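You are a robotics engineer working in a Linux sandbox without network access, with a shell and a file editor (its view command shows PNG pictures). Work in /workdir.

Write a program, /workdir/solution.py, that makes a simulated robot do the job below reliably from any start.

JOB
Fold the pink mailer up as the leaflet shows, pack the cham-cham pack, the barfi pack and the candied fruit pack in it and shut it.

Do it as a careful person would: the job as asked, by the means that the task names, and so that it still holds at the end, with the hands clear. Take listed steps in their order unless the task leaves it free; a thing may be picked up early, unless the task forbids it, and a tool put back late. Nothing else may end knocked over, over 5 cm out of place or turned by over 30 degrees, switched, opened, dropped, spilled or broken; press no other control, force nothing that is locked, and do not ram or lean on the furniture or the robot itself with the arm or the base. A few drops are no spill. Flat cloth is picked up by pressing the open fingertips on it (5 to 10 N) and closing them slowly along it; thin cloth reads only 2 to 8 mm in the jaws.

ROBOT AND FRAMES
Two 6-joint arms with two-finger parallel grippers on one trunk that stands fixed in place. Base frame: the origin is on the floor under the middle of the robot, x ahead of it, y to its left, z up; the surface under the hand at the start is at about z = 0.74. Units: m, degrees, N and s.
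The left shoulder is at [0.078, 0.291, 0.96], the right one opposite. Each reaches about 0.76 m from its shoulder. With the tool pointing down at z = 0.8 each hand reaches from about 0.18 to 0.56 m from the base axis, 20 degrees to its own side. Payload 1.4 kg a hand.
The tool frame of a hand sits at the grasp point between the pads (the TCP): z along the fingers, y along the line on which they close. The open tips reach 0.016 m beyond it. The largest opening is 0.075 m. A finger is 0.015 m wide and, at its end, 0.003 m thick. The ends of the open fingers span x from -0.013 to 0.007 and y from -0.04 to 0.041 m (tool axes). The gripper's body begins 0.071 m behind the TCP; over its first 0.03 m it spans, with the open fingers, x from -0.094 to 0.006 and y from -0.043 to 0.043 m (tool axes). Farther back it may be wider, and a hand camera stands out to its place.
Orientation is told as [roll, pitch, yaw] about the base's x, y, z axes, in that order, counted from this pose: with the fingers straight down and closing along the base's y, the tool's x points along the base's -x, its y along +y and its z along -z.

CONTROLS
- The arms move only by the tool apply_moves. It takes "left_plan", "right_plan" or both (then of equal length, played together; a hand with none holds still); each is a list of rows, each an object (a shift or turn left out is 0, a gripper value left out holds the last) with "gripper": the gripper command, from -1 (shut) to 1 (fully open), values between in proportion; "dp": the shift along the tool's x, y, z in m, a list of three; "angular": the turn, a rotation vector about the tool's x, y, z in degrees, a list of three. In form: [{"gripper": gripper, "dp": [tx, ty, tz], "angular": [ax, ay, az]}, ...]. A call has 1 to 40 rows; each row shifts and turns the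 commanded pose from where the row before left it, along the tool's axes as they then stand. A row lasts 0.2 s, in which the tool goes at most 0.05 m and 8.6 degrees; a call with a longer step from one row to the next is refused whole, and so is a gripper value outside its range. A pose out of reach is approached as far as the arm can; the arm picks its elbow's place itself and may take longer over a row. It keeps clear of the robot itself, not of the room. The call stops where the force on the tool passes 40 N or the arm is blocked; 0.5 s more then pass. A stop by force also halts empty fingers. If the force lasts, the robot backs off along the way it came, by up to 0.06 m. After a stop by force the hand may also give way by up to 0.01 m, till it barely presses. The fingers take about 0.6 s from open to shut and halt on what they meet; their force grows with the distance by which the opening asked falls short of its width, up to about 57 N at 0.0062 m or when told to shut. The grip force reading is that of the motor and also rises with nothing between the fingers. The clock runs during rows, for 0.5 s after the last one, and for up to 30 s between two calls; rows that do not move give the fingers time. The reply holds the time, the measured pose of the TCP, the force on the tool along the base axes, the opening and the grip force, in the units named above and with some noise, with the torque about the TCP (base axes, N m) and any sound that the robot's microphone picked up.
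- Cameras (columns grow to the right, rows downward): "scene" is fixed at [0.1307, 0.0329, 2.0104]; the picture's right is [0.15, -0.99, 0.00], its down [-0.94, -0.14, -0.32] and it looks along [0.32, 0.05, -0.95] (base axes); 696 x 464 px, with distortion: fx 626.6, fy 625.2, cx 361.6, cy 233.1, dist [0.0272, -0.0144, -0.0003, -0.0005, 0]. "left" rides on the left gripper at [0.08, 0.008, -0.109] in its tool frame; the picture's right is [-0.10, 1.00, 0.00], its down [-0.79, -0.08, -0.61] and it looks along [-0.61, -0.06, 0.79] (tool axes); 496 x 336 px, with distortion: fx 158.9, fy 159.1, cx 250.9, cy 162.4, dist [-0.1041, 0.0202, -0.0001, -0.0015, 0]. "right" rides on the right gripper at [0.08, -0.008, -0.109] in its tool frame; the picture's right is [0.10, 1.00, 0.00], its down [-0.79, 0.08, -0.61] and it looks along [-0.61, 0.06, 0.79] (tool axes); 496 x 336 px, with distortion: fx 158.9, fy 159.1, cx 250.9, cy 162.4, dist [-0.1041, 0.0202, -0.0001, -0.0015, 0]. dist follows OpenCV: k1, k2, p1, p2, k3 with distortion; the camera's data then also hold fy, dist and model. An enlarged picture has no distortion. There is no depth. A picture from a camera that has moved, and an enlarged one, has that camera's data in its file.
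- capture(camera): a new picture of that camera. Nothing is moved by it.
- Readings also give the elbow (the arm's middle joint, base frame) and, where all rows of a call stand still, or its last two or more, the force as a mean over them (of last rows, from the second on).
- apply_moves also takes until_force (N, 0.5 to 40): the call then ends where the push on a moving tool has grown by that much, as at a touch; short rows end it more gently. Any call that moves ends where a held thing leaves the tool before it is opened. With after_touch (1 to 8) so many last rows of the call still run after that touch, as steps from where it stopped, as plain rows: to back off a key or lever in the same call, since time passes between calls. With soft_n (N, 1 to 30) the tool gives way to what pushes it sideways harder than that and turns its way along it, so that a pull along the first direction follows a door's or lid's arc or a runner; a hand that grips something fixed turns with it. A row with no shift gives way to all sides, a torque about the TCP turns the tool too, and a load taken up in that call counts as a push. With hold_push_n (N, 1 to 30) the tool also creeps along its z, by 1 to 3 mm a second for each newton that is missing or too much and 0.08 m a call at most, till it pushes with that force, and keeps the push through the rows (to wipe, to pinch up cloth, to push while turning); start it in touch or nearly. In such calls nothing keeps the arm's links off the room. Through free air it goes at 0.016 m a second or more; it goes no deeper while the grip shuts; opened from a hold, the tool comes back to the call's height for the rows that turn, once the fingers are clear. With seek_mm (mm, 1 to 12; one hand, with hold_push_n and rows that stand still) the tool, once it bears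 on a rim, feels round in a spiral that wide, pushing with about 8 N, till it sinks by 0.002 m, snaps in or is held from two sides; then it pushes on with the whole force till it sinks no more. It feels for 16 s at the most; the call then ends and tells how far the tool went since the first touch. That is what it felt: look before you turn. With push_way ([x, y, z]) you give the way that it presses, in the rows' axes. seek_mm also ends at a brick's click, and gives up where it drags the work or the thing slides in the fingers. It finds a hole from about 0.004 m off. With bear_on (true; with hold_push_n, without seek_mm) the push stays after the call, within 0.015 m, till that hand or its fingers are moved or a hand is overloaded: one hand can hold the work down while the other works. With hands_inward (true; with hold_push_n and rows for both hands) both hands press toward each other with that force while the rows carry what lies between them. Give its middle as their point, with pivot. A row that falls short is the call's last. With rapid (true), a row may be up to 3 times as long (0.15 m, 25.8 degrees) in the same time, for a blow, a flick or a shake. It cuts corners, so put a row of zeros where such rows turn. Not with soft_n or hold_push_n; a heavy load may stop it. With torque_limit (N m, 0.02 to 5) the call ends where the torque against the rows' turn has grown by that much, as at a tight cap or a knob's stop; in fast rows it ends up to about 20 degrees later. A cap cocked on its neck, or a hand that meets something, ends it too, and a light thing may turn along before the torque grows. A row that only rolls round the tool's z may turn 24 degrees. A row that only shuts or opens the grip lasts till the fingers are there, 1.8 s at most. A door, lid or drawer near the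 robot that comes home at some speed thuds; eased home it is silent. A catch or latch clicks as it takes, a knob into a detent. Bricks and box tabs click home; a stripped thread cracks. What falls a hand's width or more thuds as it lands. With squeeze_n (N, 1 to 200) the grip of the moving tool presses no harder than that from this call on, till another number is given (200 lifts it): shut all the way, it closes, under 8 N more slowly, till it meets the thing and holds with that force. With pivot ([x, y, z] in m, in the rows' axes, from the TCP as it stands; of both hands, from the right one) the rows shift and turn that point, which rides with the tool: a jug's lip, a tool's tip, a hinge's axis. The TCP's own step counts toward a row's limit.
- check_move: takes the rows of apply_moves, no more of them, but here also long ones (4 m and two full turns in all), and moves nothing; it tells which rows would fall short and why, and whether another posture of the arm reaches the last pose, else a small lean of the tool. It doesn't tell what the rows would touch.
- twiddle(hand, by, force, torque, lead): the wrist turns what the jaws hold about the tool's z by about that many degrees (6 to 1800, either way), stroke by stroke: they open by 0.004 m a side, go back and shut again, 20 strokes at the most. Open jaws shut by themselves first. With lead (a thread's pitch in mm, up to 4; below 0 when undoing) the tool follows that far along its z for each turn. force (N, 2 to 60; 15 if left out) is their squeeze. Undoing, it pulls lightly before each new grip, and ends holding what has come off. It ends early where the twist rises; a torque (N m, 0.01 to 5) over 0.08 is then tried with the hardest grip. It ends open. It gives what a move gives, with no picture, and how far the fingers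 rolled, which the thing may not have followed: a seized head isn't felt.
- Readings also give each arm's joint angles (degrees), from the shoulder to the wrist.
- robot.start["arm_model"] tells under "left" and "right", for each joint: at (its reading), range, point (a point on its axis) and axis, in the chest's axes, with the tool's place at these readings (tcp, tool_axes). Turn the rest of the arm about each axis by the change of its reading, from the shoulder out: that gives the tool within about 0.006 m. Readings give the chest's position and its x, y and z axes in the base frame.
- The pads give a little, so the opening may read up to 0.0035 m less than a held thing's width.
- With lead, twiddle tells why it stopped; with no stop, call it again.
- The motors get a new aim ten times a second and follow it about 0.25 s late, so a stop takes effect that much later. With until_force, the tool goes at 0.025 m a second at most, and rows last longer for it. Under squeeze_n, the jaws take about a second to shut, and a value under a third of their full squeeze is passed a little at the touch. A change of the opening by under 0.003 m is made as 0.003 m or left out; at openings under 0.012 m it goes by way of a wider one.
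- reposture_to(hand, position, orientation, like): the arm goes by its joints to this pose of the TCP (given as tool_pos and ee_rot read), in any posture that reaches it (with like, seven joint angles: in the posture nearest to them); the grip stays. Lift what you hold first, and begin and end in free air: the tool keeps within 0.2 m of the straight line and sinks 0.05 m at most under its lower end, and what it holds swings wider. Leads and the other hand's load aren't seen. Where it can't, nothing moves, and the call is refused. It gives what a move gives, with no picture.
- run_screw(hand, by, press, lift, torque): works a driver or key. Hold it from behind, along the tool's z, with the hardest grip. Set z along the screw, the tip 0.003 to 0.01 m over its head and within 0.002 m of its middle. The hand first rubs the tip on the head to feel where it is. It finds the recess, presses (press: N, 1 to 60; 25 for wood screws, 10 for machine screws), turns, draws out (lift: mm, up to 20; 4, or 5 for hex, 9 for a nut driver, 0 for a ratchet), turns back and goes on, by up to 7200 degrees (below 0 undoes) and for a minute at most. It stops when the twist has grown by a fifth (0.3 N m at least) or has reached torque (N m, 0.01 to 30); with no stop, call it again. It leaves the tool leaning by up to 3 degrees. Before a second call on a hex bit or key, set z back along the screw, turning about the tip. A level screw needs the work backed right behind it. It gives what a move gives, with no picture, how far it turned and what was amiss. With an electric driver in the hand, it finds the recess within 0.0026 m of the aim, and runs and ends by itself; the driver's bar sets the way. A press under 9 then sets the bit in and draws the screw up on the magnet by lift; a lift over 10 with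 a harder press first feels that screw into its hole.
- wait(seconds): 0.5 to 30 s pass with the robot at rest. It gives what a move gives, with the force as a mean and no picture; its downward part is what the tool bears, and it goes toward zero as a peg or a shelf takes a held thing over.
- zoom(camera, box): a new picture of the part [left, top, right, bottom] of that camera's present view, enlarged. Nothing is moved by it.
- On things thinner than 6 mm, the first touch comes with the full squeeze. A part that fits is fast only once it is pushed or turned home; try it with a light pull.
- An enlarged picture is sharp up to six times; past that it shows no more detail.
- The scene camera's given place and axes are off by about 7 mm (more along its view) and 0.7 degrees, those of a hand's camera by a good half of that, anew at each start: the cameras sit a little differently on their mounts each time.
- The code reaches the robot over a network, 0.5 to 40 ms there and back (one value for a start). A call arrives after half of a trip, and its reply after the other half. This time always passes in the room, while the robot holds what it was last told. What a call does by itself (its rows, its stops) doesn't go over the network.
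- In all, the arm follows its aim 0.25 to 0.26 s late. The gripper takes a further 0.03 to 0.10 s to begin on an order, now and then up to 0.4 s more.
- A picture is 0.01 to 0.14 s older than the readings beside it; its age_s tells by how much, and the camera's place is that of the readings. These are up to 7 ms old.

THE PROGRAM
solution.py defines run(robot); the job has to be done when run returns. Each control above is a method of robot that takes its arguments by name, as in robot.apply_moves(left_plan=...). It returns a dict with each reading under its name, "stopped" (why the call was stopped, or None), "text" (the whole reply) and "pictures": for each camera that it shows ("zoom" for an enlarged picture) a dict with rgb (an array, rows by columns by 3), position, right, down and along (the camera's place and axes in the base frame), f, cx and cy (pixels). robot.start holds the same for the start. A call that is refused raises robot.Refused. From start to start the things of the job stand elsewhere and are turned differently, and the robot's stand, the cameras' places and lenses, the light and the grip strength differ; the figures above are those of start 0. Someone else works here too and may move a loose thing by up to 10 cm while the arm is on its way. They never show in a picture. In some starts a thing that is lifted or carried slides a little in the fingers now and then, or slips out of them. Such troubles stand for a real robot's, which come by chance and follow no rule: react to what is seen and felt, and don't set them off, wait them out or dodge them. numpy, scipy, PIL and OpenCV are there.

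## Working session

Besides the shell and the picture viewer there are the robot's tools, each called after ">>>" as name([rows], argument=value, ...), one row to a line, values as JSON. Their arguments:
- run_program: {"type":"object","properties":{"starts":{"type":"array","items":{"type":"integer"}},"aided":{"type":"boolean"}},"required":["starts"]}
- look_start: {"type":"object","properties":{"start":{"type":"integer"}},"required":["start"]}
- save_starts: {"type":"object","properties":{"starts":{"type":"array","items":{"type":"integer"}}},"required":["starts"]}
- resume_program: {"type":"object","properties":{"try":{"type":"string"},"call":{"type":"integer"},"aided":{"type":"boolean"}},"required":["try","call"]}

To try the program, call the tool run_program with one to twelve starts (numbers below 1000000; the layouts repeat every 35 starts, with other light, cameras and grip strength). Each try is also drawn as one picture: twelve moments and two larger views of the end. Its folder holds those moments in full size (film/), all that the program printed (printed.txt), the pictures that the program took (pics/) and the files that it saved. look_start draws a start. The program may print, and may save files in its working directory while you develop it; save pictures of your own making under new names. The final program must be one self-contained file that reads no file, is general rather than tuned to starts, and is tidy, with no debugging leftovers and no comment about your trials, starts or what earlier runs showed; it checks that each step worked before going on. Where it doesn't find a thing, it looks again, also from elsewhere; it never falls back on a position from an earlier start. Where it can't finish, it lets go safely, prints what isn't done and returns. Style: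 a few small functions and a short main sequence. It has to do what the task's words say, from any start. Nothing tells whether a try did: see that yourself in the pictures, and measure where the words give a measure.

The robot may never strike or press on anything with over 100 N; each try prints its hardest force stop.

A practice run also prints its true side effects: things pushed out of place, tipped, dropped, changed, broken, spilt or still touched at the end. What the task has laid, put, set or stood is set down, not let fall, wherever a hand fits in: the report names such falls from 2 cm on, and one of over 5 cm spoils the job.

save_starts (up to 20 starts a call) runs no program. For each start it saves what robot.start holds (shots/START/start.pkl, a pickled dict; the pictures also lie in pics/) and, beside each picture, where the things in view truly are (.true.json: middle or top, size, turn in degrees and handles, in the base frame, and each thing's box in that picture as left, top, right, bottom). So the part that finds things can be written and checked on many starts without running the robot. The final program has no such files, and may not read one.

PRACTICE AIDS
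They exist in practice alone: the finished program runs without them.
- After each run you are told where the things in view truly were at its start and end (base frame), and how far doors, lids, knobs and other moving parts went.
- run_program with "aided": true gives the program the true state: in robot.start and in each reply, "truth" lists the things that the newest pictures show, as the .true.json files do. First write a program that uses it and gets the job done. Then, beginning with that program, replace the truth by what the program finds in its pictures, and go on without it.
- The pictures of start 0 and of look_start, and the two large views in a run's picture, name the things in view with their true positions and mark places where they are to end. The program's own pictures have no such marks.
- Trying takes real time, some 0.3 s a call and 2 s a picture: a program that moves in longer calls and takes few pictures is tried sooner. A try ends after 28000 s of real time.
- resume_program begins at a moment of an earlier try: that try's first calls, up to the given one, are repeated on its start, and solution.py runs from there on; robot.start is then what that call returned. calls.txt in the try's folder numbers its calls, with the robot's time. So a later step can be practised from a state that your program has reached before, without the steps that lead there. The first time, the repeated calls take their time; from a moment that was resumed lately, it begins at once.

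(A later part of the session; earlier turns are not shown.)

>>> run_program(starts=[0,27,10,7,15,28,29,11,13,32,3,12], aided=true)

```text
start 0: the program ran to its end; ended at 844 s after 396 calls; force stops 0; side effects: candied fruit pack was let fall 3 cm into its place; picture: runs/069_start0/film.png
truly, at the start (base frame, m): pink mailer middle [0.466, 0.049, 0.741], turned 37.0 degrees; cham-cham pack middle [0.556, -0.168, 0.752], turned 93.0 degrees; pink mailer inside top [0.464, 0.052, 0.743], turned 37.0 degrees; barfi pack middle [0.458, 0.37, 0.75], turned -36.0 degrees; candied fruit pack middle [0.713, 0.017, 0.75], turned -84.0 degrees; pink mailer left inner wall middle [0.321, -0.06, 0.741], turned to -0.0 degrees (shut 90.0, open 0.0); pink mailer left wall top middle [0.346, -0.041, 0.741], turned to -0.0 degrees (shut 90.0, open 0.0); pink mailer left outer wall middle [0.372, -0.021, 0.741], turned to -0.0 degrees (shut 90.0, open 0.0); pink mailer left front ear middle [0.427, -0.079, 0.741], turned to -0.0 degrees (shut 90.0, open 0.0); pink mailer left lid wing middle [0.292, 0.118, 0.741], turned to 0.0 degrees (shut 90.0, open 0.0); pink mailer lid middle [0.371, 0.177, 0.741], turned to -0.0 degrees (shut 90.0, open 0.0); pink mailer tuck flap middle [0.326, 0.237, 0.741], turned to -0.0 degrees (shut 90.0, open 0.0); pink mailer left back ear middle [0.333, 0.048, 0.741], turned to 0.0 degrees (shut 90.0, open 0.0); pink mailer back wall middle [0.418, 0.113, 0.741], turned to -0.0 degrees (shut 90.0, open 0.0); steel leg sleeve middle [0.372, -0.327, 0.773], turned -90.0 degrees; brass pillar sleeve middle [0.424, -0.327, 0.789], turned -90.0 degrees
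truly, at the end (base frame, m): pink mailer middle [0.452, 0.125, 0.793], turned -92.0 degrees; pink mailer inside top [0.454, 0.125, 0.789], turned -92.0 degrees; candied fruit pack middle [0.489, 0.003, 0.75], turned 175.0 degrees; pink mailer front wall middle [0.481, 0.124, 0.845], turned to 89.5 degrees (shut 90.0, open 0.0); pink mailer left outer wall middle [0.485, 0.212, 0.793], turned to 89.5 degrees (shut 90.0, open 0.0); brass pillar sleeve middle [0.424, -0.327, 0.789], turned -90.0 degrees; pink mailer right outer wall middle [0.478, 0.036, 0.793], turned to 89.5 degrees (shut 90.0, open 0.0); pink mailer left lid wing middle [0.564, 0.219, 0.742], turned to 0.7 degrees (shut 90.0, open 0.0); steel leg sleeve middle [0.372, -0.327, 0.773], turned -90.0 degrees; pink mailer lid middle [0.56, 0.121, 0.742], turned to 0.1 degrees (shut 90.0, open 0.0); pink mailer right lid wing middle [0.556, 0.023, 0.742], turned to 1.3 degrees (shut 90.0, open 0.0); pink mailer tuck flap middle [0.635, 0.118, 0.742], turned to 0.1 degrees (shut 90.0, open 0.0); peg board middle [0.398, -0.407, 0.754], turned -90.0 degrees; green cradle middle [0.589, -0.427, 0.746], turned -90.0 degrees; press spindle middle [0.398, -0.492, 0.786], turned 90.0 degrees
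truly, parts that move: pink mailer left inner wall turns from 90 (shut) to 0 (open) degrees: -0 at the start, -0 to 110.4 on the way, 85.8 at the end; pink mailer left wall top turns from 90 (shut) to 0 (open) degrees: -0 at the start, -0 to 97.8 on the way, 93.5 at the end; pink mailer left outer wall turns from 90 (shut) to 0 (open) degrees: -0 at the start, -0 to 90 on the way, 89.5 at the end; pink mailer left front ear turns from 90 (shut) to 0 (open) degrees: -0 at the start, -12.1 to 153 on the way, 89.4 at the end; pink mailer left lid wing turns from 90 (shut) to 0 (open) degrees: 0 at the start, 0 to 0.7 on the way, 0.7 at the end; pink mailer lid turns from 90 (shut) to 0 (open) degrees: -0 at the start, -1.8 to 0.6 on the way, 0.1 at the end; pink mailer tuck flap turns from 90 (shut) to 0 (open) degrees: -0 at the start, -0.6 to 0.1 on the way, 0.1 at the end; pink mailer left back ear turns from 90 (shut) to 0 (open) degrees: 0 at the start, 0 to 168.1 on the way, 89.4 at the end
given up: the mailer does not look as it should

start 27: the program ran to its end; ended at 848 s after 378 calls; force stops 0; side effects: none; picture: runs/069_start27/film.png
truly, at the start (base frame, m): pink mailer middle [0.518, 0.027, 0.741], turned 71.0 degrees; cham-cham pack middle [0.423, -0.301, 0.752], turned 31.0 degrees; pink mailer inside top [0.514, 0.028, 0.743], turned 71.0 degrees; barfi pack middle [0.43, 0.266, 0.75], turned 34.0 degrees; candied fruit pack middle [0.73, -0.209, 0.75], turned -157.0 degrees; pink mailer tuck flap middle [0.297, 0.105, 0.741], turned to -0.0 degrees (shut 90.0, open 0.0); pink mailer lid middle [0.367, 0.08, 0.741], turned to -0.0 degrees (shut 90.0, open 0.0); pink mailer left inner wall middle [0.458, -0.144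, 0.741], turned to -0.0 degrees (shut 90.0, open 0.0); pink mailer right lid wing middle [0.4, 0.172, 0.741], turned to 0.0 degrees (shut 90.0, open 0.0); pink mailer left wall top middle [0.468, -0.115, 0.741], turned to -0.0 degrees (shut 90.0, open 0.0); pink mailer left back ear middle [0.408, -0.048, 0.741], turned to 0.0 degrees (shut 90.0, open 0.0); pink mailer left lid wing middle [0.335, -0.013, 0.741], turned to 0.0 degrees (shut 90.0, open 0.0); pink mailer left outer wall middle [0.479, -0.084, 0.741], turned to -0.0 degrees (shut 90.0, open 0.0); pink mailer back wall middle [0.442, 0.053, 0.741], turned to -0.0 degrees (shut 90.0, open 0.0); pink mailer right back ear middle [0.479, 0.154, 0.741], turned to 0.0 degrees (shut 90.0, open 0.0); pink mailer left front ear middle [0.557, -0.101, 0.741], turned to -0.0 degrees (shut 90.0, open 0.0)
truly, at the end (base frame, m): pink mailer middle [0.468, -0.007, 0.741], turned -89.0 degrees; pink mailer left wall top middle [0.466, 0.078, 0.799], turned to 93.4 degrees (shut 90.0, open 0.0); pink mailer right wall top middle [0.469, -0.093, 0.799], turned to 91.7 degrees (shut 90.0, open 0.0); pink mailer left outer wall middle [0.466, 0.081, 0.771], turned to 89.5 degrees (shut 90.0, open 0.0); pink mailer right outer wall middle [0.469, -0.096, 0.771], turned to 89.5 degrees (shut 90.0, open 0.0); pink mailer left lid wing middle [0.468, 0.069, 0.776], turned to 90.8 degrees (shut 90.0, open 0.0); pink mailer left inner wall middle [0.466, 0.074, 0.771], turned to 85.9 degrees (shut 90.0, open 0.0); pink mailer right lid wing middle [0.47, -0.084, 0.776], turned to 92.0 degrees (shut 90.0, open 0.0); pink mailer right inner wall middle [0.469, -0.089, 0.771], turned to 87.6 degrees (shut 90.0, open 0.0);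 pink mailer lid middle [0.468, -0.007, 0.797], turned to 91.5 degrees (shut 90.0, open 0.0); brass pillar sleeve middle [0.474, -0.427, 0.789], turned -90.0 degrees; steel leg sleeve middle [0.422, -0.427, 0.773], turned -90.0 degrees; pink mailer front wall middle [0.416, -0.008, 0.77], turned to 89.3 degrees (shut 90.0, open 0.0); pink mailer back wall middle [0.519, -0.007, 0.771], turned to 91.2 degrees (shut 90.0, open 0.0); brass pillar sleeve middle [0.474, -0.482, 0.789], turned -90.0 degrees; steel leg sleeve middle [0.422, -0.482, 0.773], turned -90.0 degrees
truly, parts that move: pink mailer tuck flap turns from 90 (shut) to 0 (open) degrees: -0 at the start, -0 to 114.6 on the way, 88 at the end; pink mailer lid turns from 90 (shut) to 0 (open) degrees: -0 at the start, -1.4 to 91.5 on the way, 91.5 at the end; pink mailer left inner wall turns from 90 (shut) to 0 (open) degrees: -0 at the start, -0 to 111.8 on the way, 85.9 at the end; pink mailer right lid wing turns from 90 (shut) to 0 (open) degrees: 0 at the start, -1.1 to 167.8 on the way, 92 at the end; pink mailer left wall top turns from 90 (shut) to 0 (open) degrees: -0 at the start, -0 to 93.6 on the way, 93.4 at the end; pink mailer left back ear turns from 90 (shut) to 0 (open) degrees: 0 at the start, 0 to 164 on the way, 89.4 at the end; pink mailer left lid wing turns from 90 (shut) to 0 (open) degrees: 0 at the start, 0 to 165.6 on the way, 90.8 at the end; pink mailer left outer wall turns from 90 (shut) to 0 (open) degrees: -0 at the start, -0 to 90.4 on the way, 89.5 at the end

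start 10: the program ran to its end; ended at 751 s after 334 calls; force stops 0; side effects: none; picture: runs/069_start10/film.png
truly, at the start (base frame, m): pink mailer middle [0.372, 0.064, 0.741], turned -31.0 degrees; cham-cham pack middle [0.639, -0.111, 0.752], turned -177.0 degrees; pink mailer inside top [0.374, 0.067, 0.743], turned -31.0 degrees; barfi pack middle [0.32, 0.31, 0.75], turned 58.0 degrees; candied fruit pack middle [0.416, -0.185, 0.75], turned -87.0 degrees; pink mailer front wall middle [0.331, -0.005, 0.741], turned to 0.0 degrees (shut 90.0, open 0.0); pink mailer right front ear middle [0.424, -0.059, 0.741], turned to -0.0 degrees (shut 90.0, open 0.0); pink mailer left back ear middle [0.32, 0.186, 0.741], turned to 0.0 degrees (shut 90.0, open 0.0); pink mailer left outer wall middle [0.271, 0.124, 0.741], turned to -0.0 degrees (shut 90.0, open 0.0); pink mailer left wall top middle [0.243, 0.14, 0.741], turned to -0.0 degrees (shut 90.0, open 0.0); pink mailer left front ear middle [0.239, 0.05, 0.741], turned to -0.0 degrees (shut 90.0, open 0.0); pink mailer left inner wall middle [0.216, 0.156, 0.741], turned to -0.0 degrees (shut 90.0, open 0.0); pink mailer right outer wall middle [0.473, 0.004, 0.741], turned to -0.0 degrees (shut 90.0, open 0.0); pink mailer left lid wing middle [0.369, 0.251, 0.741], turned to 0.0 degrees (shut 90.0, open 0.0); pink mailer back wall middle [0.413, 0.133, 0.741], turned to -0.0 degrees (shut 90.0, open 0.0); pink mailer right wall top middle [0.501, -0.013, 0.741], turned to -0.0 degrees (shut 90.0, open 0.0)
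truly, at the end (base frame, m): brass pillar sleeve middle [0.374, -0.327, 0.789], turned -90.0 degrees; pink mailer left wall top middle [0.472, 0.07, 0.799], turned to 93.5 degrees (shut 90.0, open 0.0); pink mailer right wall top middle [0.471, -0.1, 0.799], turned to 91.6 degrees (shut 90.0, open 0.0); steel leg sleeve middle [0.322, -0.327, 0.773], turned -90.0 degrees; pink mailer left outer wall middle [0.472, 0.074, 0.771], turned to 89.5 degrees (shut 90.0, open 0.0); brass pillar sleeve middle [0.374, -0.382, 0.789], turned -90.0 degrees; pink mailer left lid wing middle [0.473, 0.061, 0.776], turned to 91.5 degrees (shut 90.0, open 0.0); pink mailer right outer wall middle [0.471, -0.104, 0.771], turned to 89.5 degrees (shut 90.0, open 0.0); pink mailer left inner wall middle [0.472, 0.066, 0.771], turned to 85.8 degrees (shut 90.0, open 0.0); pink mailer right lid wing middle [0.472, -0.091, 0.776], turned to 93.8 degrees (shut 90.0, open 0.0); pink mailer right inner wall middle [0.471, -0.096, 0.771], turned to 87.7 degrees (shut 90.0, open 0.0); steel leg sleeve middle [0.322, -0.382, 0.773], turned -90.0 degrees; brass pillar sleeve middle [0.374, -0.437, 0.789], turned -90.0 degrees; pink mailer lid middle [0.472, -0.015, 0.797], turned to 91.4 degrees (shut 90.0, open 0.0); pink mailer front wall middle [0.419, -0.015, 0.77], turned to 89.1 degrees (shut 90.0, open 0.0); pink mailer tuck flap middle [0.422, -0.015, 0.769], turned to 88.2 degrees (shut 90.0, open 0.0)
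truly, parts that move: pink mailer front wall turns from 90 (shut) to 0 (open) degrees: 0 at the start, 0 to 141.1 on the way, 89.1 at the end; pink mailer right front ear turns from 90 (shut) to 0 (open) degrees: -0 at the start, -13.1 to 156.3 on the way, 89.4 at the end; pink mailer left back ear turns from 90 (shut) to 0 (open) degrees: 0 at the start, 0 to 164.8 on the way, 89.5 at the end; pink mailer left outer wall turns from 90 (shut) to 0 (open) degrees: -0 at the start, -0 to 90 on the way, 89.5 at the end; pink mailer left wall top turns from 90 (shut) to 0 (open) degrees: -0 at the start, -0 to 93.7 on the way, 93.5 at the end; pink mailer left front ear turns from 90 (shut) to 0 (open) degrees: -0 at the start, -13.1 to 154.6 on the way, 89.4 at the end; pink mailer left inner wall turns from 90 (shut) to 0 (open) degrees: -0 at the start, -0 to 110.3 on the way, 85.8 at the end; pink mailer right outer wall turns from 90 (shut) to 0 (open) degrees: -0 at the start, -0 to 90.3 on the way, 89.5 at the end

start 7: the program ran to its end; ended at 736 s after 324 calls; force stops 0; side effects: none; picture: runs/069_start7/film.png
truly, at the start (base frame, m): pink mailer middle [0.303, -0.181, 0.741], turned -62.0 degrees; cham-cham pack middle [0.28, -0.388, 0.752], turned 30.0 degrees; pink mailer inside top [0.307, -0.179, 0.743], turned -62.0 degrees; barfi pack middle [0.349, 0.21, 0.75], turned 77.0 degrees; candied fruit pack middle [0.522, -0.27, 0.75], turned -12.0 degrees; pink mailer left wall top middle [0.232, -0.049, 0.741], turned to -0.0 degrees (shut 90.0, open 0.0); pink mailer left inner wall middle [0.217, -0.021, 0.741], turned to -0.0 degrees (shut 90.0, open 0.0); pink mailer left back ear middle [0.322, -0.049, 0.741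], turned to 0.0 degrees (shut 90.0, open 0.0); pink mailer left outer wall middle [0.248, -0.078, 0.741], turned to -0.0 degrees (shut 90.0, open 0.0); brass pillar sleeve middle [0.324, -0.477, 0.789], turned -90.0 degrees; pink mailer left lid wing middle [0.398, -0.019, 0.741], turned to 0.0 degrees (shut 90.0, open 0.0); steel leg sleeve middle [0.272, -0.477, 0.773], turned -90.0 degrees; pink mailer right front ear middle [0.285, -0.313, 0.741], turned to -0.0 degrees (shut 90.0, open 0.0); pink mailer right inner wall middle [0.389, -0.341, 0.741], turned to -0.0 degrees (shut 90.0, open 0.0); pink mailer right wall top middle [0.374, -0.313, 0.741], turned to -0.0 degrees (shut 90.0, open 0.0); pink mailer left front ear middle [0.183, -0.124, 0.741], turned to -0.0 degrees (shut 90.0, open 0.0)
truly, at the end (base frame, m): pink mailer right wall top middle [0.458, -0.094, 0.799], turned to 92.4 degrees (shut 90.0, open 0.0); pink mailer left wall top middle [0.455, 0.076, 0.799], turned to 92.9 degrees (shut 90.0, open 0.0); pink mailer right outer wall middle [0.458, -0.098, 0.771], turned to 89.5 degrees (shut 90.0, open 0.0); pink mailer left outer wall middle [0.455, 0.079, 0.771], turned to 89.5 degrees (shut 90.0, open 0.0); pink mailer right lid wing middle [0.458, -0.085, 0.776], turned to 92.3 degrees (shut 90.0, open 0.0); pink mailer left lid wing middle [0.456, 0.067, 0.776], turned to 93.0 degrees (shut 90.0, open 0.0); pink mailer right inner wall middle [0.458, -0.09, 0.771], turned to 86.8 degrees (shut 90.0, open 0.0); pink mailer left inner wall middle [0.455, 0.072, 0.771], turned to 86.4 degrees (shut 90.0, open 0.0); pink mailer lid middle [0.456, -0.009, 0.797], turned to 91.4 degrees (shut 90.0, open 0.0); pink mailer front wall middle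 [0.404, -0.01, 0.77], turned to 89.1 degrees (shut 90.0, open 0.0); pink mailer back wall middle [0.507, -0.008, 0.771], turned to 91.3 degrees (shut 90.0, open 0.0); brass pillar sleeve middle [0.324, -0.477, 0.789], turned -90.0 degrees; steel leg sleeve middle [0.272, -0.477, 0.773], turned -90.0 degrees; brass pillar sleeve middle [0.324, -0.532, 0.789], turned -90.0 degrees; mailer leaflet middle [0.711, -0.034, 0.877], turned -75.0 degrees; steel leg sleeve middle [0.272, -0.532, 0.773], turned -90.0 degrees
truly, parts that move: pink mailer left wall top turns from 90 (shut) to 0 (open) degrees: -0 at the start, -0 to 96.8 on the way, 92.9 at the end; pink mailer left inner wall turns from 90 (shut) to 0 (open) degrees: -0 at the start, -0 to 111.2 on the way, 86.4 at the end; pink mailer left back ear turns from 90 (shut) to 0 (open) degrees: 0 at the start, 0 to 159.4 on the way, 89.5 at the end; pink mailer left outer wall turns from 90 (shut) to 0 (open) degrees: -0 at the start, -0 to 90 on the way, 89.5 at the end; pink mailer left lid wing turns from 90 (shut) to 0 (open) degrees: 0 at the start, 0 to 170.1 on the way, 93 at the end; pink mailer right front ear turns from 90 (shut) to 0 (open) degrees: -0 at the start, -14.8 to 154.9 on the way, 89.4 at the end; pink mailer right inner wall turns from 90 (shut) to 0 (open) degrees: -0 at the start, -0 to 111.6 on the way, 86.8 at the end; pink mailer right wall top turns from 90 (shut) to 0 (open) degrees: -0 at the start, -0 to 94 on the way, 92.4 at the end

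start 15: the program ran to its end; ended at 739 s after 333 calls; force stops 0; side effects: none; picture: runs/069_start15/film.png
truly, at the start (base frame, m): pink mailer middle [0.332, 0.029, 0.741], turned -91.0 degrees; cham-cham pack middle [0.276, -0.361, 0.752], turned 178.0 degrees; pink mailer inside top [0.336, 0.029, 0.743], turned -91.0 degrees; barfi pack middle [0.478, 0.18, 0.75], turned -11.0 degrees; candied fruit pack middle [0.392, -0.288, 0.75], turned 170.0 degrees; pink mailer front wall middle [0.252, 0.031, 0.741], turned to 0.0 degrees (shut 90.0, open 0.0); pink mailer right inner wall middle [0.328, -0.152, 0.741], turned to -0.0 degrees (shut 90.0, open 0.0); pink mailer left front ear middle [0.255, 0.138, 0.741], turned to -0.0 degrees (shut 90.0, open 0.0); pink mailer right wall top middle [0.329, -0.121, 0.741], turned to -0.0 degrees (shut 90.0, open 0.0); pink mailer left outer wall middle [0.335, 0.147, 0.741], turned to -0.0 degrees (shut 90.0, open 0.0); pink mailer right outer wall middle [0.329, -0.088, 0.741], turned to -0.0 degrees (shut 90.0, open 0.0); pink mailer right front ear middle [0.25, -0.076, 0.741], turned to -0.0 degrees (shut 90.0, open 0.0); pink mailer left wall top middle [0.335, 0.179, 0.741], turned to -0.0 degrees (shut 90.0, open 0.0); pink mailer back wall middle [0.413, 0.027, 0.741], turned to -0.0 degrees (shut 90.0, open 0.0); pink mailer left inner wall middle [0.336, 0.211, 0.741], turned to -0.0 degrees (shut 90.0, open 0.0); pink mailer left back ear middle [0.414, 0.135, 0.741], turned to 0.0 degrees (shut 90.0, open 0.0)
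truly, at the end (base frame, m): pink mailer left wall top middle [0.468, 0.071, 0.799], turned to 93.3 degrees (shut 90.0, open 0.0); pink mailer right wall top middle [0.466, -0.099, 0.799], turned to 91.7 degrees (shut 90.0, open 0.0); pink mailer left outer wall middle [0.468, 0.075, 0.771], turned to 89.5 degrees (shut 90.0, open 0.0); pink mailer right outer wall middle [0.466, -0.102, 0.771], turned to 89.5 degrees (shut 90.0, open 0.0); pink mailer left lid wing middle [0.468, 0.063, 0.776], turned to 91.7 degrees (shut 90.0, open 0.0); pink mailer left inner wall middle [0.467, 0.068, 0.771], turned to 86.0 degrees (shut 90.0, open 0.0); pink mailer right lid wing middle [0.467, -0.09, 0.776], turned to 92.8 degrees (shut 90.0, open 0.0); pink mailer right inner wall middle [0.466, -0.095, 0.771], turned to 87.6 degrees (shut 90.0, open 0.0); pink mailer lid middle [0.467, -0.014, 0.797], turned to 91.4 degrees (shut 90.0, open 0.0); brass pillar sleeve middle [0.324, -0.427, 0.789], turned -90.0 degrees; pink mailer front wall middle [0.415, -0.013, 0.77], turned to 89.2 degrees (shut 90.0, open 0.0); steel leg sleeve middle [0.272, -0.427, 0.773], turned -90.0 degrees; pink mailer back wall middle [0.517, -0.014, 0.771], turned to 91.2 degrees (shut 90.0, open 0.0); brass pillar sleeve middle [0.324, -0.482, 0.789], turned -90.0 degrees; mailer leaflet middle [0.698, 0.062, 0.877], turned -84.0 degrees; steel leg sleeve middle [0.272, -0.482, 0.773], turned -90.0 degrees
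truly, parts that move: pink mailer front wall turns from 90 (shut) to 0 (open) degrees: 0 at the start, 0 to 142.3 on the way, 89.2 at the end; pink mailer right inner wall turns from 90 (shut) to 0 (open) degrees: -0 at the start, -0 to 110.5 on the way, 87.6 at the end; pink mailer left front ear turns from 90 (shut) to 0 (open) degrees: -0 at the start, -16.5 to 155.5 on the way, 89.4 at the end; pink mailer right wall top turns from 90 (shut) to 0 (open) degrees: -0 at the start, -0 to 93.4 on the way, 91.7 at the end; pink mailer left outer wall turns from 90 (shut) to 0 (open) degrees: -0 at the start, -0 to 90.2 on the way, 89.5 at the end; pink mailer right outer wall turns from 90 (shut) to 0 (open) degrees: -0 at the start, -0 to 90.3 on the way, 89.5 at the end; pink mailer right front ear turns from 90 (shut) to 0 (open) degrees: -0 at the start, -16.5 to 155 on the way, 89.4 at the end; pink mailer left wall top turns from 90 (shut) to 0 (open) degrees: -0 at the start, -0 to 93.8 on the way, 93.3 at the end

start 28: the program ran to its end; ended at 727 s after 327 calls; force stops 0; side effects: none; picture: runs/069_start28/film.png
truly, at the start (base frame, m): pink mailer middle [0.334, 0.119, 0.741], turned -89.0 degrees; cham-cham pack middle [0.278, -0.136, 0.752], turned 107.0 degrees; pink mailer inside top [0.338, 0.119, 0.743], turned -89.0 degrees; barfi pack middle [0.305, 0.382, 0.75], turned -145.0 degrees; candied fruit pack middle [0.468, -0.174, 0.75], turned 145.0 degrees; press spindle middle [0.348, -0.442, 0.786], turned 90.0 degrees; brass pillar sleeve middle [0.374, -0.387, 0.789], turned -90.0 degrees; steel leg sleeve middle [0.322, -0.387, 0.773], turned -90.0 degrees; brass pillar sleeve middle [0.374, -0.332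, 0.789], turned -90.0 degrees; steel leg sleeve middle [0.322, -0.332, 0.773], turned -90.0 degrees; peg board middle [0.348, -0.357, 0.754], turned -90.0 degrees; brass pillar sleeve middle [0.374, -0.277, 0.789], turned -90.0 degrees; steel leg sleeve middle [0.322, -0.277, 0.773], turned -90.0 degrees; pink mailer left outer wall middle [0.332, 0.236, 0.741], turned to -0.0 degrees (shut 90.0, open 0.0); pink mailer left wall top middle [0.332, 0.269, 0.741], turned to -0.0 degrees (shut 90.0, open 0.0); pink mailer left inner wall middle [0.331, 0.3, 0.741], turned to -0.0 degrees (shut 90.0, open 0.0)
truly, at the end (base frame, m): brass pillar sleeve middle [0.374, -0.277, 0.789], turned -91.0 degrees; brass pillar sleeve middle [0.374, -0.332, 0.789], turned -90.0 degrees; steel leg sleeve middle [0.322, -0.277, 0.773], turned -90.0 degrees; pink mailer left wall top middle [0.459, 0.074, 0.799], turned to 93.4 degrees (shut 90.0, open 0.0); pink mailer right wall top middle [0.457, -0.096, 0.799], turned to 90.9 degrees (shut 90.0, open 0.0); steel leg sleeve middle [0.322, -0.332, 0.773], turned -90.0 degrees; pink mailer left outer wall middle [0.459, 0.078, 0.771], turned to 89.5 degrees (shut 90.0, open 0.0); pink mailer left lid wing middle [0.46, 0.066, 0.776], turned to 91.7 degrees (shut 90.0, open 0.0); pink mailer left inner wall middle [0.459, 0.071, 0.771], turned to 85.9 degrees (shut 90.0, open 0.0); pink mailer right outer wall middle [0.457, -0.099, 0.771], turned to 89.5 degrees (shut 90.0, open 0.0); brass pillar sleeve middle [0.374, -0.387, 0.789], turned -90.0 degrees; pink mailer right lid wing middle [0.459, -0.087, 0.776], turned to 93.5 degrees (shut 90.0, open 0.0); pink mailer right inner wall middle [0.458, -0.092, 0.771], turned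 to 88.4 degrees (shut 90.0, open 0.0); peg board middle [0.348, -0.357, 0.754], turned -90.0 degrees; steel leg sleeve middle [0.322, -0.387, 0.773], turned -90.0 degrees; pink mailer lid middle [0.459, -0.011, 0.797], turned to 91.5 degrees (shut 90.0, open 0.0)
truly, parts that move: pink mailer left outer wall turns from 90 (shut) to 0 (open) degrees: -0 at the start, -0 to 90 on the way, 89.5 at the end; pink mailer left wall top turns from 90 (shut) to 0 (open) degrees: -0 at the start, -0 to 98.1 on the way, 93.4 at the end; pink mailer left inner wall turns from 90 (shut) to 0 (open) degrees: -0 at the start, -0 to 110.4 on the way, 85.9 at the end; pink mailer left front ear turns from 90 (shut) to 0 (open) degrees: -0 at the start, -16.2 to 153.7 on the way, 89.4 at the end; pink mailer left back ear turns from 90 (shut) to 0 (open) degrees: 0 at the start, 0 to 165.7 on the way, 89.4 at the end; pink mailer right back ear turns from 90 (shut) to 0 (open) degrees: 0 at the start, 0 to 162.6 on the way, 89.5 at the end; pink mailer right inner wall turns from 90 (shut) to 0 (open) degrees: -0 at the start, -0 to 111.6 on the way, 88.4 at the end; pink mailer right wall top turns from 90 (shut) to 0 (open) degrees: -0 at the start, -0 to 92.8 on the way, 90.9 at the end

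start 29: the program ran to its end; ended at 805 s after 358 calls; force stops 0; side effects: none; picture: runs/069_start29/film.png
truly, at the start (base frame, m): pink mailer middle [0.465, 0.04, 0.741], turned 55.0 degrees; cham-cham pack middle [0.664, -0.225, 0.752], turned 119.0 degrees; pink mailer inside top [0.462, 0.042, 0.743], turned 55.0 degrees; barfi pack middle [0.551, 0.389, 0.75], turned -155.0 degrees; candied fruit pack middle [0.495, -0.209, 0.75], turned 36.0 degrees; pink mailer lid middle [0.334, 0.131, 0.741], turned to -0.0 degrees (shut 90.0, open 0.0); pink mailer left lid wing middle [0.278, 0.051, 0.741], turned to -0.0 degrees (shut 90.0, open 0.0); pink mailer tuck flap middle [0.273, 0.174, 0.741], turned to -0.0 degrees (shut 90.0, open 0.0); pink mailer back wall middle [0.399, 0.086, 0.741], turned to -0.0 degrees (shut 90.0, open 0.0); pink mailer left back ear middle [0.339, -0.003, 0.741], turned to 0.0 degrees (shut 90.0, open 0.0); pink mailer right lid wing middle [0.39, 0.212, 0.741], turned to 0.0 degrees (shut 90.0, open 0.0); pink mailer right back ear middle [0.462, 0.173, 0.741], turned to 0.0 degrees (shut 90.0, open 0.0); pink mailer left inner wall middle [0.361, -0.109, 0.741], turned to 0.0 degrees (shut 90.0, open 0.0); pink mailer left outer wall middle [0.398, -0.057, 0.741], turned to -0.0 degrees (shut 90.0, open 0.0); pink mailer left wall top middle [0.379, -0.083, 0.741], turned to 0.0 degrees (shut 90.0, open 0.0); pink mailer right outer wall middle [0.532, 0.136, 0.741], turned to -0.0 degrees (shut 90.0, open 0.0)
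truly, at the end (base frame, m): pink mailer left wall top middle [0.462, 0.074, 0.799], turned to 93.0 degrees (shut 90.0, open 0.0); brass pillar sleeve middle [0.474, -0.327, 0.789], turned -90.0 degrees; pink mailer right wall top middle [0.464, -0.097, 0.799], turned to 92.3 degrees (shut 90.0, open 0.0); steel leg sleeve middle [0.422, -0.327, 0.773], turned -90.0 degrees; pink mailer left outer wall middle [0.462, 0.077, 0.771], turned to 89.5 degrees (shut 90.0, open 0.0); pink mailer left lid wing middle [0.463, 0.065, 0.776], turned to 91.6 degrees (shut 90.0, open 0.0); pink mailer left inner wall middle [0.462, 0.07, 0.771], turned to 86.3 degrees (shut 90.0, open 0.0); pink mailer right outer wall middle [0.464, -0.1, 0.771], turned to 89.5 degrees (shut 90.0, open 0.0); pink mailer right lid wing middle [0.465, -0.088, 0.776], turned to 92.4 degrees (shut 90.0, open 0.0); pink mailer right inner wall middle [0.464, -0.093, 0.771], turned to 87.0 degrees (shut 90.0, open 0.0); brass pillar sleeve middle [0.474, -0.382, 0.789], turned -90.0 degrees; steel leg sleeve middle [0.422, -0.382, 0.773], turned -90.0 degrees; pink mailer lid middle [0.463, -0.012, 0.797], turned to 91.4 degrees (shut 90.0, open 0.0); pink mailer front wall middle [0.411, -0.012, 0.77], turned to 89.2 degrees (shut 90.0, open 0.0); brass pillar sleeve middle [0.474, -0.437, 0.789], turned -90.0 degrees; steel leg sleeve middle [0.422, -0.437, 0.773], turned -90.0 degrees
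truly, parts that move: pink mailer lid turns from 90 (shut) to 0 (open) degrees: -0 at the start, -1.2 to 91.4 on the way, 91.4 at the end; pink mailer left lid wing turns from 90 (shut) to 0 (open) degrees: -0 at the start, -0.8 to 167 on the way, 91.6 at the end; pink mailer tuck flap turns from 90 (shut) to 0 (open) degrees: -0 at the start, -0 to 113.6 on the way, 88.1 at the end; pink mailer back wall turns from 90 (shut) to 0 (open) degrees: -0 at the start, -0 to 91.3 on the way, 91.2 at the end; pink mailer left back ear turns from 90 (shut) to 0 (open) degrees: 0 at the start, 0 to 164.7 on the way, 89.5 at the end; pink mailer right lid wing turns from 90 (shut) to 0 (open) degrees: 0 at the start, 0 to 168.2 on the way, 92.4 at the end; pink mailer right back ear turns from 90 (shut) to 0 (open) degrees: 0 at the start, 0 to 160.6 on the way, 89.5 at the end; pink mailer left inner wall turns from 90 (shut) to 0 (open) degrees: 0 at the start, 0 to 109.9 on the way, 86.3 at the end

start 11: the program ran to its end; ended at 751 s after 339 calls; force stops 0; side effects: none; picture: runs/069_start11/film.png
truly, at the start (base frame, m): pink mailer middle [0.293, -0.001, 0.741], turned -103.0 degrees; cham-cham pack middle [0.256, -0.298, 0.752], turned -78.0 degrees; pink mailer inside top [0.297, -0.002, 0.743], turned -103.0 degrees; barfi pack middle [0.338, 0.273, 0.75], turned 150.0 degrees; candied fruit pack middle [0.515, -0.169, 0.75], turned 149.0 degrees; pink mailer right inner wall middle [0.253, -0.178, 0.741], turned to -0.0 degrees (shut 90.0, open 0.0); pink mailer right wall top middle [0.26, -0.147, 0.741], turned to -0.0 degrees (shut 90.0, open 0.0); pink mailer right outer wall middle [0.267, -0.116, 0.741], turned to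 -0.0 degrees (shut 90.0, open 0.0); pink mailer right back ear middle [0.346, -0.123, 0.741], turned to 0.0 degrees (shut 90.0, open 0.0); pink mailer left front ear middle [0.24, 0.121, 0.741], turned to -0.0 degrees (shut 90.0, open 0.0); pink mailer right front ear middle [0.192, -0.088, 0.741], turned to -0.0 degrees (shut 90.0, open 0.0); pink mailer left outer wall middle [0.319, 0.114, 0.741], turned to -0.0 degrees (shut 90.0, open 0.0); pink mailer front wall middle [0.215, 0.017, 0.741], turned to 0.0 degrees (shut 90.0, open 0.0); pink mailer left wall top middle [0.326, 0.145, 0.741], turned to -0.0 degrees (shut 90.0, open 0.0); pink mailer right lid wing middle [0.427, -0.132, 0.741], turned to 0.0 degrees (shut 90.0, open 0.0); pink mailer left inner wall middle [0.333, 0.176, 0.741], turned to -0.0 degrees (shut 90.0, open 0.0)
truly, at the end (base frame, m): pink mailer left wall top middle [0.471, 0.079, 0.799], turned to 93.4 degrees (shut 90.0, open 0.0); pink mailer right wall top middle [0.472, -0.092, 0.799], turned to 91.1 degrees (shut 90.0, open 0.0); pink mailer left outer wall middle [0.471, 0.082, 0.771], turned to 89.5 degrees (shut 90.0, open 0.0); pink mailer right outer wall middle [0.472, -0.095, 0.771], turned to 89.5 degrees (shut 90.0, open 0.0); pink mailer left lid wing middle [0.473, 0.07, 0.776], turned to 91.1 degrees (shut 90.0, open 0.0); pink mailer left inner wall middle [0.471, 0.075, 0.771], turned to 85.9 degrees (shut 90.0, open 0.0); pink mailer right lid wing middle [0.473, -0.083, 0.776], turned to 92.1 degrees (shut 90.0, open 0.0); pink mailer right inner wall middle [0.472, -0.088, 0.771], turned to 88.2 degrees (shut 90.0, open 0.0); pink mailer lid middle [0.472, -0.006, 0.797], turned to 91.5 degrees (shut 90.0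, open 0.0); brass pillar sleeve middle [0.324, -0.427, 0.789], turned -90.0 degrees; pink mailer front wall middle [0.42, -0.007, 0.77], turned to 89.3 degrees (shut 90.0, open 0.0); pink mailer back wall middle [0.523, -0.006, 0.771], turned to 91.2 degrees (shut 90.0, open 0.0); steel leg sleeve middle [0.272, -0.427, 0.773], turned -90.0 degrees; mailer leaflet middle [0.691, 0.088, 0.877], turned -84.0 degrees; brass pillar sleeve middle [0.324, -0.482, 0.789], turned -90.0 degrees; steel leg sleeve middle [0.272, -0.482, 0.773], turned -90.0 degrees
truly, parts that move: pink mailer right inner wall turns from 90 (shut) to 0 (open) degrees: -0 at the start, -0 to 111.1 on the way, 88.2 at the end; pink mailer right wall top turns from 90 (shut) to 0 (open) degrees: -0 at the start, -0 to 92.8 on the way, 91.1 at the end; pink mailer right outer wall turns from 90 (shut) to 0 (open) degrees: -0 at the start, -0.1 to 90.3 on the way, 89.5 at the end; pink mailer right back ear turns from 90 (shut) to 0 (open) degrees: 0 at the start, 0 to 160.6 on the way, 89.5 at the end; pink mailer left front ear turns from 90 (shut) to 0 (open) degrees: -0 at the start, -12.3 to 154.5 on the way, 89.4 at the end; pink mailer right front ear turns from 90 (shut) to 0 (open) degrees: -0 at the start, -12.3 to 156.3 on the way, 89.4 at the end; pink mailer left outer wall turns from 90 (shut) to 0 (open) degrees: -0 at the start, -0 to 90.1 on the way, 89.5 at the end; pink mailer front wall turns from 90 (shut) to 0 (open) degrees: 0 at the start, 0 to 140.7 on the way, 89.3 at the end

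start 13: the program ran to its end; ended at 254 s after 142 calls; force stops 0; side effects: none; picture: runs/069_start13/film.png
truly, at the start (base frame, m): pink mailer middle [0.423, 0.055, 0.741], turned -125.0 degrees; cham-cham pack middle [0.435, -0.224, 0.752], turned 95.0 degrees; pink mailer inside top [0.427, 0.053, 0.743], turned -125.0 degrees; barfi pack middle [0.468, 0.427, 0.75], turned -160.0 degrees; candied fruit pack middle [0.665, -0.216, 0.75], turned 4.0 degrees; pink mailer left front ear middle [0.421, 0.189, 0.741], turned to -0.0 degrees (shut 90.0, open 0.0); pink mailer front wall middle [0.358, 0.102, 0.741], turned to 0.0 degrees (shut 90.0, open 0.0); pink mailer left outer wall middle [0.491, 0.151, 0.741], turned to -0.0 degrees (shut 90.0, open 0.0); pink mailer left wall top middle [0.51, 0.178, 0.741], turned to -0.0 degrees (shut 90.0, open 0.0); press spindle middle [0.398, -0.492, 0.786], turned 90.0 degrees; steel leg sleeve middle [0.372, -0.437, 0.773], turned -90.0 degrees; pink mailer left inner wall middle [0.528, 0.203, 0.741], turned to -0.0 degrees (shut 90.0, open 0.0); pink mailer right front ear middle [0.297, 0.013, 0.741], turned to -0.0 degrees (shut 90.0, open 0.0); steel leg sleeve middle [0.372, -0.382, 0.773], turned -90.0 degrees; brass pillar sleeve middle [0.424, -0.437, 0.789], turned -90.0 degrees; brass pillar sleeve middle [0.424, -0.382, 0.789], turned -90.0 degrees
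truly, at the end (base frame, m): pink mailer middle [0.398, 0.003, 0.742], turned -92.0 degrees; cham-cham pack middle [0.509, -0.301, 0.752], turned -175.0 degrees; pink mailer inside top [0.402, 0.002, 0.743], turned -92.0 degrees; barfi pack middle [0.468, 0.427, 0.75], turned -160.0 degrees; candied fruit pack middle [0.539, -0.228, 0.75], turned 4.0 degrees; pink mailer left inner wall middle [0.404, 0.184, 0.742], turned to -0.0 degrees (shut 90.0, open 0.0); pink mailer left wall top middle [0.403, 0.152, 0.742], turned to 0.1 degrees (shut 90.0, open 0.0); pink mailer right inner wall middle [0.393, -0.179, 0.742], turned to -0.0 degrees (shut 90.0, open 0.0); steel leg sleeve middle [0.372, -0.327, 0.773], turned -90.0 degrees; pink mailer left outer wall middle [0.402, 0.12, 0.742], turned to 0.1 degrees (shut 90.0, open 0.0); pink mailer right wall top middle [0.394, -0.147, 0.742], turned to 0.0 degrees (shut 90.0, open 0.0); pink mailer left back ear middle [0.481, 0.108, 0.742], turned to 0.0 degrees (shut 90.0, open 0.0); pink mailer right outer wall middle [0.395, -0.115, 0.742], turned to 0.0 degrees (shut 90.0, open 0.0); pink mailer right back ear middle [0.474, -0.107, 0.742], turned to 0.1 degrees (shut 90.0, open 0.0); pink mailer left front ear middle [0.322, 0.112, 0.742], turned to 0.0 degrees (shut 90.0, open 0.0); pink mailer right front ear middle [0.316, -0.102, 0.742], turned to 0.0 degrees (shut 90.0, open 0.0)
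truly, parts that move: pink mailer left front ear turns from 90 (shut) to 0 (open) degrees: -0 at the start, -0 to -0 on the way, 0 at the end; pink mailer front wall turns from 90 (shut) to 0 (open) degrees: 0 at the start, 0 to 0.1 on the way, 0.1 at the end; pink mailer left outer wall turns from 90 (shut) to 0 (open) degrees: -0 at the start, -0 to 0.1 on the way, 0.1 at the end; pink mailer left wall top turns from 90 (shut) to 0 (open) degrees: -0 at the start, -0 to 0.1 on the way, 0.1 at the end; pink mailer left inner wall turns from 90 (shut) to 0 (open) degrees: -0 at the start, -0 to -0 on the way, -0 at the end; pink mailer right front ear turns from 90 (shut) to 0 (open) degrees: -0 at the start, -0 to -0 on the way, 0 at the end; pink mailer right lid wing turns from 90 (shut) to 0 (open) degrees: 0 at the start, 0 to 0 on the way, 0 at the end; pink mailer right back ear turns from 90 (shut) to 0 (open) degrees: 0 at the start, 0 to 0.1 on the way, 0.1 at the end
given up: the front wall does not stay up

start 32: the program ran to its end; ended at 743 s after 345 calls; force stops 0; side effects: none; picture: runs/069_start32/film.png
truly, at the start (base frame, m): pink mailer middle [0.354, 0.092, 0.741], turned -123.0 degrees; cham-cham pack middle [0.287, -0.172, 0.752], turned 105.0 degrees; pink mailer inside top [0.358, 0.09, 0.743], turned -123.0 degrees; barfi pack middle [0.26, 0.274, 0.75], turned -130.0 degrees; candied fruit pack middle [0.43, -0.271, 0.75], turned 99.0 degrees; pink mailer right inner wall middle [0.256, -0.06, 0.741], turned to -0.0 degrees (shut 90.0, open 0.0); pink mailer right back ear middle [0.363, -0.041, 0.741], turned to 0.0 degrees (shut 90.0, open 0.0); pink mailer right wall top middle [0.273, -0.034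, 0.741], turned to -0.0 degrees (shut 90.0, open 0.0); pink mailer front wall middle [0.287, 0.135, 0.741], turned to 0.0 degrees (shut 90.0, open 0.0); pink mailer right outer wall middle [0.291, -0.007, 0.741], turned to -0.0 degrees (shut 90.0, open 0.0); pink mailer left front ear middle [0.346, 0.225, 0.741], turned to -0.0 degrees (shut 90.0, open 0.0); pink mailer right lid wing middle [0.435, -0.077, 0.741], turned to 0.0 degrees (shut 90.0, open 0.0); pink mailer left outer wall middle [0.418, 0.191, 0.741], turned to -0.0 degrees (shut 90.0, open 0.0); pink mailer right front ear middle [0.23, 0.045, 0.741], turned to -0.0 degrees (shut 90.0, open 0.0); pink mailer left wall top middle [0.436, 0.218, 0.741], turned to -0.0 degrees (shut 90.0, open 0.0); pink mailer back wall middle [0.422, 0.048, 0.741], turned to -0.0 degrees (shut 90.0, open 0.0)
truly, at the end (base frame, m): pink mailer middle [0.478, -0.014, 0.741], turned -91.0 degrees; pink mailer left wall top middle [0.48, 0.071, 0.799], turned to 93.3 degrees (shut 90.0, open 0.0); pink mailer right wall top middle [0.476, -0.099, 0.799], turned to 90.7 degrees (shut 90.0, open 0.0); pink mailer left outer wall middle [0.48, 0.075, 0.771], turned to 89.5 degrees (shut 90.0, open 0.0); pink mailer left lid wing middle [0.481, 0.063, 0.776], turned to 89.6 degrees (shut 90.0, open 0.0); pink mailer right outer wall middle [0.476, -0.102, 0.771], turned to 89.5 degrees (shut 90.0, open 0.0); pink mailer left inner wall middle [0.48, 0.068, 0.771], turned to 86.0 degrees (shut 90.0, open 0.0); pink mailer right lid wing middle [0.477, -0.09, 0.776], turned to 92.3 degrees (shut 90.0, open 0.0); pink mailer right inner wall middle [0.476, -0.095, 0.771], turned to 88.6 degrees (shut 90.0, open 0.0); brass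 pillar sleeve middle [0.324, -0.377, 0.789], turned -90.0 degrees; pink mailer lid middle [0.478, -0.014, 0.797], turned to 91.5 degrees (shut 90.0, open 0.0); brass pillar sleeve middle [0.324, -0.432, 0.789], turned -90.0 degrees; pink mailer front wall middle [0.426, -0.013, 0.77], turned to 89.3 degrees (shut 90.0, open 0.0); pink mailer back wall middle [0.529, -0.015, 0.771], turned to 91.2 degrees (shut 90.0, open 0.0); brass pillar sleeve middle [0.324, -0.487, 0.789], turned -90.0 degrees; green cradle middle [0.489, -0.477, 0.746], turned -90.0 degrees
truly, parts that move: pink mailer right inner wall turns from 90 (shut) to 0 (open) degrees: -0 at the start, -0.1 to 110.6 on the way, 88.6 at the end; pink mailer right back ear turns from 90 (shut) to 0 (open) degrees: 0 at the start, 0 to 159.4 on the way, 89.5 at the end; pink mailer right wall top turns from 90 (shut) to 0 (open) degrees: -0 at the start, -0 to 92.4 on the way, 90.7 at the end; pink mailer front wall turns from 90 (shut) to 0 (open) degrees: 0 at the start, 0 to 141.5 on the way, 89.3 at the end; pink mailer right outer wall turns from 90 (shut) to 0 (open) degrees: -0 at the start, -0 to 90.3 on the way, 89.5 at the end; pink mailer left front ear turns from 90 (shut) to 0 (open) degrees: -0 at the start, -14 to 154.4 on the way, 89.4 at the end; pink mailer right lid wing turns from 90 (shut) to 0 (open) degrees: 0 at the start, 0 to 168.2 on the way, 92.3 at the end; pink mailer left outer wall turns from 90 (shut) to 0 (open) degrees: -0 at the start, -0 to 90 on the way, 89.5 at the end

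start 3: the program ran to its end; ended at 722 s after 320 calls; force stops 0; side effects: none; picture: runs/069_start3/film.png
truly, at the start (base frame, m): pink mailer middle [0.412, -0.028, 0.741], turned 165.0 degrees; cham-cham pack middle [0.324, -0.349, 0.752], turned -160.0 degrees; pink mailer inside top [0.411, -0.032, 0.743], turned 165.0 degrees; barfi pack middle [0.337, 0.26, 0.75], turned 59.0 degrees; candied fruit pack middle [0.549, -0.364, 0.75], turned 98.0 degrees; pink mailer right front ear middle [0.328, 0.076, 0.741], turned to -0.0 degrees (shut 90.0, open 0.0); pink mailer right outer wall middle [0.298, 0.002, 0.741], turned to -0.0 degrees (shut 90.0, open 0.0); pink mailer right wall top middle [0.267, 0.01, 0.741], turned to -0.0 degrees (shut 90.0, open 0.0); pink mailer front wall middle [0.432, 0.05, 0.741], turned to 0.0 degrees (shut 90.0, open 0.0); pink mailer right inner wall middle [0.237, 0.018, 0.741], turned to -0.0 degrees (shut 90.0, open 0.0); pink mailer tuck flap middle [0.353, -0.255, 0.741], turned to -0.0 degrees (shut 90.0, open 0.0); pink mailer lid middle [0.372, -0.182, 0.741], turned to -0.0 degrees (shut 90.0, open 0.0); pink mailer right lid wing middle [0.277, -0.158, 0.741], turned to 0.0 degrees (shut 90.0, open 0.0); pink mailer right back ear middle [0.288, -0.077, 0.741], turned to 0.0 degrees (shut 90.0, open 0.0); brass pillar sleeve middle [0.374, -0.427, 0.789], turned -90.0 degrees; steel leg sleeve middle [0.322, -0.427, 0.773], turned -90.0 degrees
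truly, at the end (base frame, m): pink mailer middle [0.465, -0.013, 0.741], turned -89.0 degrees; pink mailer right wall top middle [0.466, -0.098, 0.799], turned to 91.8 degrees (shut 90.0, open 0.0); pink mailer left wall top middle [0.464, 0.073, 0.799], turned to 93.1 degrees (shut 90.0, open 0.0); pink mailer right outer wall middle [0.466, -0.101, 0.771], turned to 89.5 degrees (shut 90.0, open 0.0); pink mailer left outer wall middle [0.464, 0.076, 0.771], turned to 89.5 degrees (shut 90.0, open 0.0); pink mailer right lid wing middle [0.467, -0.088, 0.776], turned to 93.0 degrees (shut 90.0, open 0.0); pink mailer right inner wall middle [0.466, -0.094, 0.771], turned to 87.5 degrees (shut 90.0, open 0.0); pink mailer left lid wing middle [0.465, 0.064, 0.776], turned to 92.1 degrees (shut 90.0, open 0.0); pink mailer left inner wall middle [0.464, 0.069, 0.771], turned to 86.2 degrees (shut 90.0, open 0.0); brass pillar sleeve middle [0.374, -0.427, 0.789], turned -90.0 degrees; pink mailer lid middle [0.465, -0.013, 0.797], turned to 91.5 degrees (shut 90.0, open 0.0); pink mailer front wall middle [0.413, -0.013, 0.77], turned to 89.3 degrees (shut 90.0, open 0.0); pink mailer tuck flap middle [0.416, -0.013, 0.769], turned to 88.0 degrees (shut 90.0, open 0.0); steel leg sleeve middle [0.322, -0.427, 0.773], turned -90.0 degrees; pink mailer back wall middle [0.516, -0.012, 0.771], turned to 91.2 degrees (shut 90.0, open 0.0); brass pillar sleeve middle [0.374, -0.482, 0.789], turned -90.0 degrees
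truly, parts that move: pink mailer right front ear turns from 90 (shut) to 0 (open) degrees: -0 at the start, -17.9 to 153.6 on the way, 89.4 at the end; pink mailer right outer wall turns from 90 (shut) to 0 (open) degrees: -0 at the start, -0.2 to 90.3 on the way, 89.5 at the end; pink mailer right wall top turns from 90 (shut) to 0 (open) degrees: -0 at the start, -0 to 93.6 on the way, 91.8 at the end; pink mailer front wall turns from 90 (shut) to 0 (open) degrees: 0 at the start, -0.1 to 142.8 on the way, 89.3 at the end; pink mailer right inner wall turns from 90 (shut) to 0 (open) degrees: -0 at the start, -0 to 111.1 on the way, 87.5 at the end; pink mailer tuck flap turns from 90 (shut) to 0 (open) degrees: -0 at the start, -1.2 to 114 on the way, 88 at the end; pink mailer lid turns from 90 (shut) to 0 (open) degrees: -0 at the start, -1.5 to 91.5 on the way, 91.5 at the end; pink mailer right lid wing turns from 90 (shut) to 0 (open) degrees: 0 at the start, -0.2 to 168.1 on the way, 93 at the end

start 12: the program ran to its end; ended at 747 s after 330 calls; force stops 0; side effects: none; picture: runs/069_start12/film.png
truly, at the start (base frame, m): pink mailer middle [0.488, -0.122, 0.741], turned 18.0 degrees; cham-cham pack middle [0.504, -0.29, 0.752], turned 154.0 degrees; pink mailer inside top [0.486, -0.118, 0.743], turned 18.0 degrees; barfi pack middle [0.345, 0.262, 0.75], turned 79.0 degrees; candied fruit pack middle [0.636, -0.359, 0.75], turned 51.0 degrees; pink mailer left front ear middle [0.409, -0.23, 0.741], turned to -0.0 degrees (shut 90.0, open 0.0); pink mailer tuck flap middle [0.417, 0.102, 0.741], turned to -0.0 degrees (shut 90.0, open 0.0); pink mailer left lid wing middle [0.346, 0.001, 0.741], turned to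 0.0 degrees (shut 90.0, open 0.0); pink mailer left inner wall middle [0.315, -0.176, 0.741], turned to -0.0 degrees (shut 90.0, open 0.0); pink mailer left wall top middle [0.345, -0.167, 0.741], turned to -0.0 degrees (shut 90.0, open 0.0); brass pillar sleeve middle [0.424, -0.427, 0.789], turned -90.0 degrees; steel leg sleeve middle [0.372, -0.427, 0.773], turned -90.0 degrees; pink mailer left outer wall middle [0.375, -0.157, 0.741], turned to -0.0 degrees (shut 90.0, open 0.0); pink mailer lid middle [0.439, 0.03, 0.741], turned to -0.0 degrees (shut 90.0, open 0.0); pink mailer left back ear middle [0.361, -0.079, 0.741], turned to 0.0 degrees (shut 90.0, open 0.0); pink mailer front wall middle [0.512, -0.198, 0.741], turned to 0.0 degrees (shut 90.0, open 0.0)
truly, at the end (base frame, m): pink mailer middle [0.473, -0.01, 0.741], turned -89.0 degrees; pink mailer left wall top middle [0.471, 0.075, 0.799], turned to 92.9 degrees (shut 90.0, open 0.0); pink mailer right wall top middle [0.475, -0.095, 0.799], turned to 92.0 degrees (shut 90.0, open 0.0); pink mailer left outer wall middle [0.471, 0.078, 0.771], turned to 89.5 degrees (shut 90.0, open 0.0); pink mailer left lid wing middle [0.472, 0.067, 0.776], turned to 91.0 degrees (shut 90.0, open 0.0); pink mailer right outer wall middle [0.475, -0.099, 0.771], turned to 89.5 degrees (shut 90.0, open 0.0); pink mailer left inner wall middle [0.471, 0.071, 0.771], turned to 86.4 degrees (shut 90.0, open 0.0); pink mailer right lid wing middle [0.476, -0.087, 0.776], turned to 91.3 degrees (shut 90.0, open 0.0); pink mailer right inner wall middle [0.475, -0.091, 0.771], turned to 87.3 degrees (shut 90.0, open 0.0); brass pillar sleeve middle [0.424, -0.427, 0.789], turned -90.0 degrees; pink mailer lid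 middle [0.473, -0.01, 0.797], turned to 91.4 degrees (shut 90.0, open 0.0); steel leg sleeve middle [0.372, -0.427, 0.773], turned -90.0 degrees; pink mailer front wall middle [0.421, -0.011, 0.77], turned to 89.1 degrees (shut 90.0, open 0.0); pink mailer tuck flap middle [0.424, -0.011, 0.769], turned to 88.2 degrees (shut 90.0, open 0.0); pink mailer back wall middle [0.524, -0.009, 0.771], turned to 91.3 degrees (shut 90.0, open 0.0); brass pillar sleeve middle [0.424, -0.482, 0.789], turned -90.0 degrees
truly, parts that move: pink mailer left front ear turns from 90 (shut) to 0 (open) degrees: -0 at the start, -17 to 156.3 on the way, 89.4 at the end; pink mailer tuck flap turns from 90 (shut) to 0 (open) degrees: -0 at the start, -0.3 to 114.4 on the way, 88.2 at the end; pink mailer left lid wing turns from 90 (shut) to 0 (open) degrees: 0 at the start, -0.6 to 166.9 on the way, 91 at the end; pink mailer left inner wall turns from 90 (shut) to 0 (open) degrees: -0 at the start, -0 to 111.4 on the way, 86.4 at the end; pink mailer left wall top turns from 90 (shut) to 0 (open) degrees: -0 at the start, -0 to 98.1 on the way, 92.9 at the end; pink mailer left outer wall turns from 90 (shut) to 0 (open) degrees: -0 at the start, -0 to 90 on the way, 89.5 at the end; pink mailer lid turns from 90 (shut) to 0 (open) degrees: -0 at the start, -1.5 to 91.4 on the way, 91.4 at the end; pink mailer left back ear turns from 90 (shut) to 0 (open) degrees: 0 at the start, 0 to 159.7 on the way, 89.5 at the end
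```

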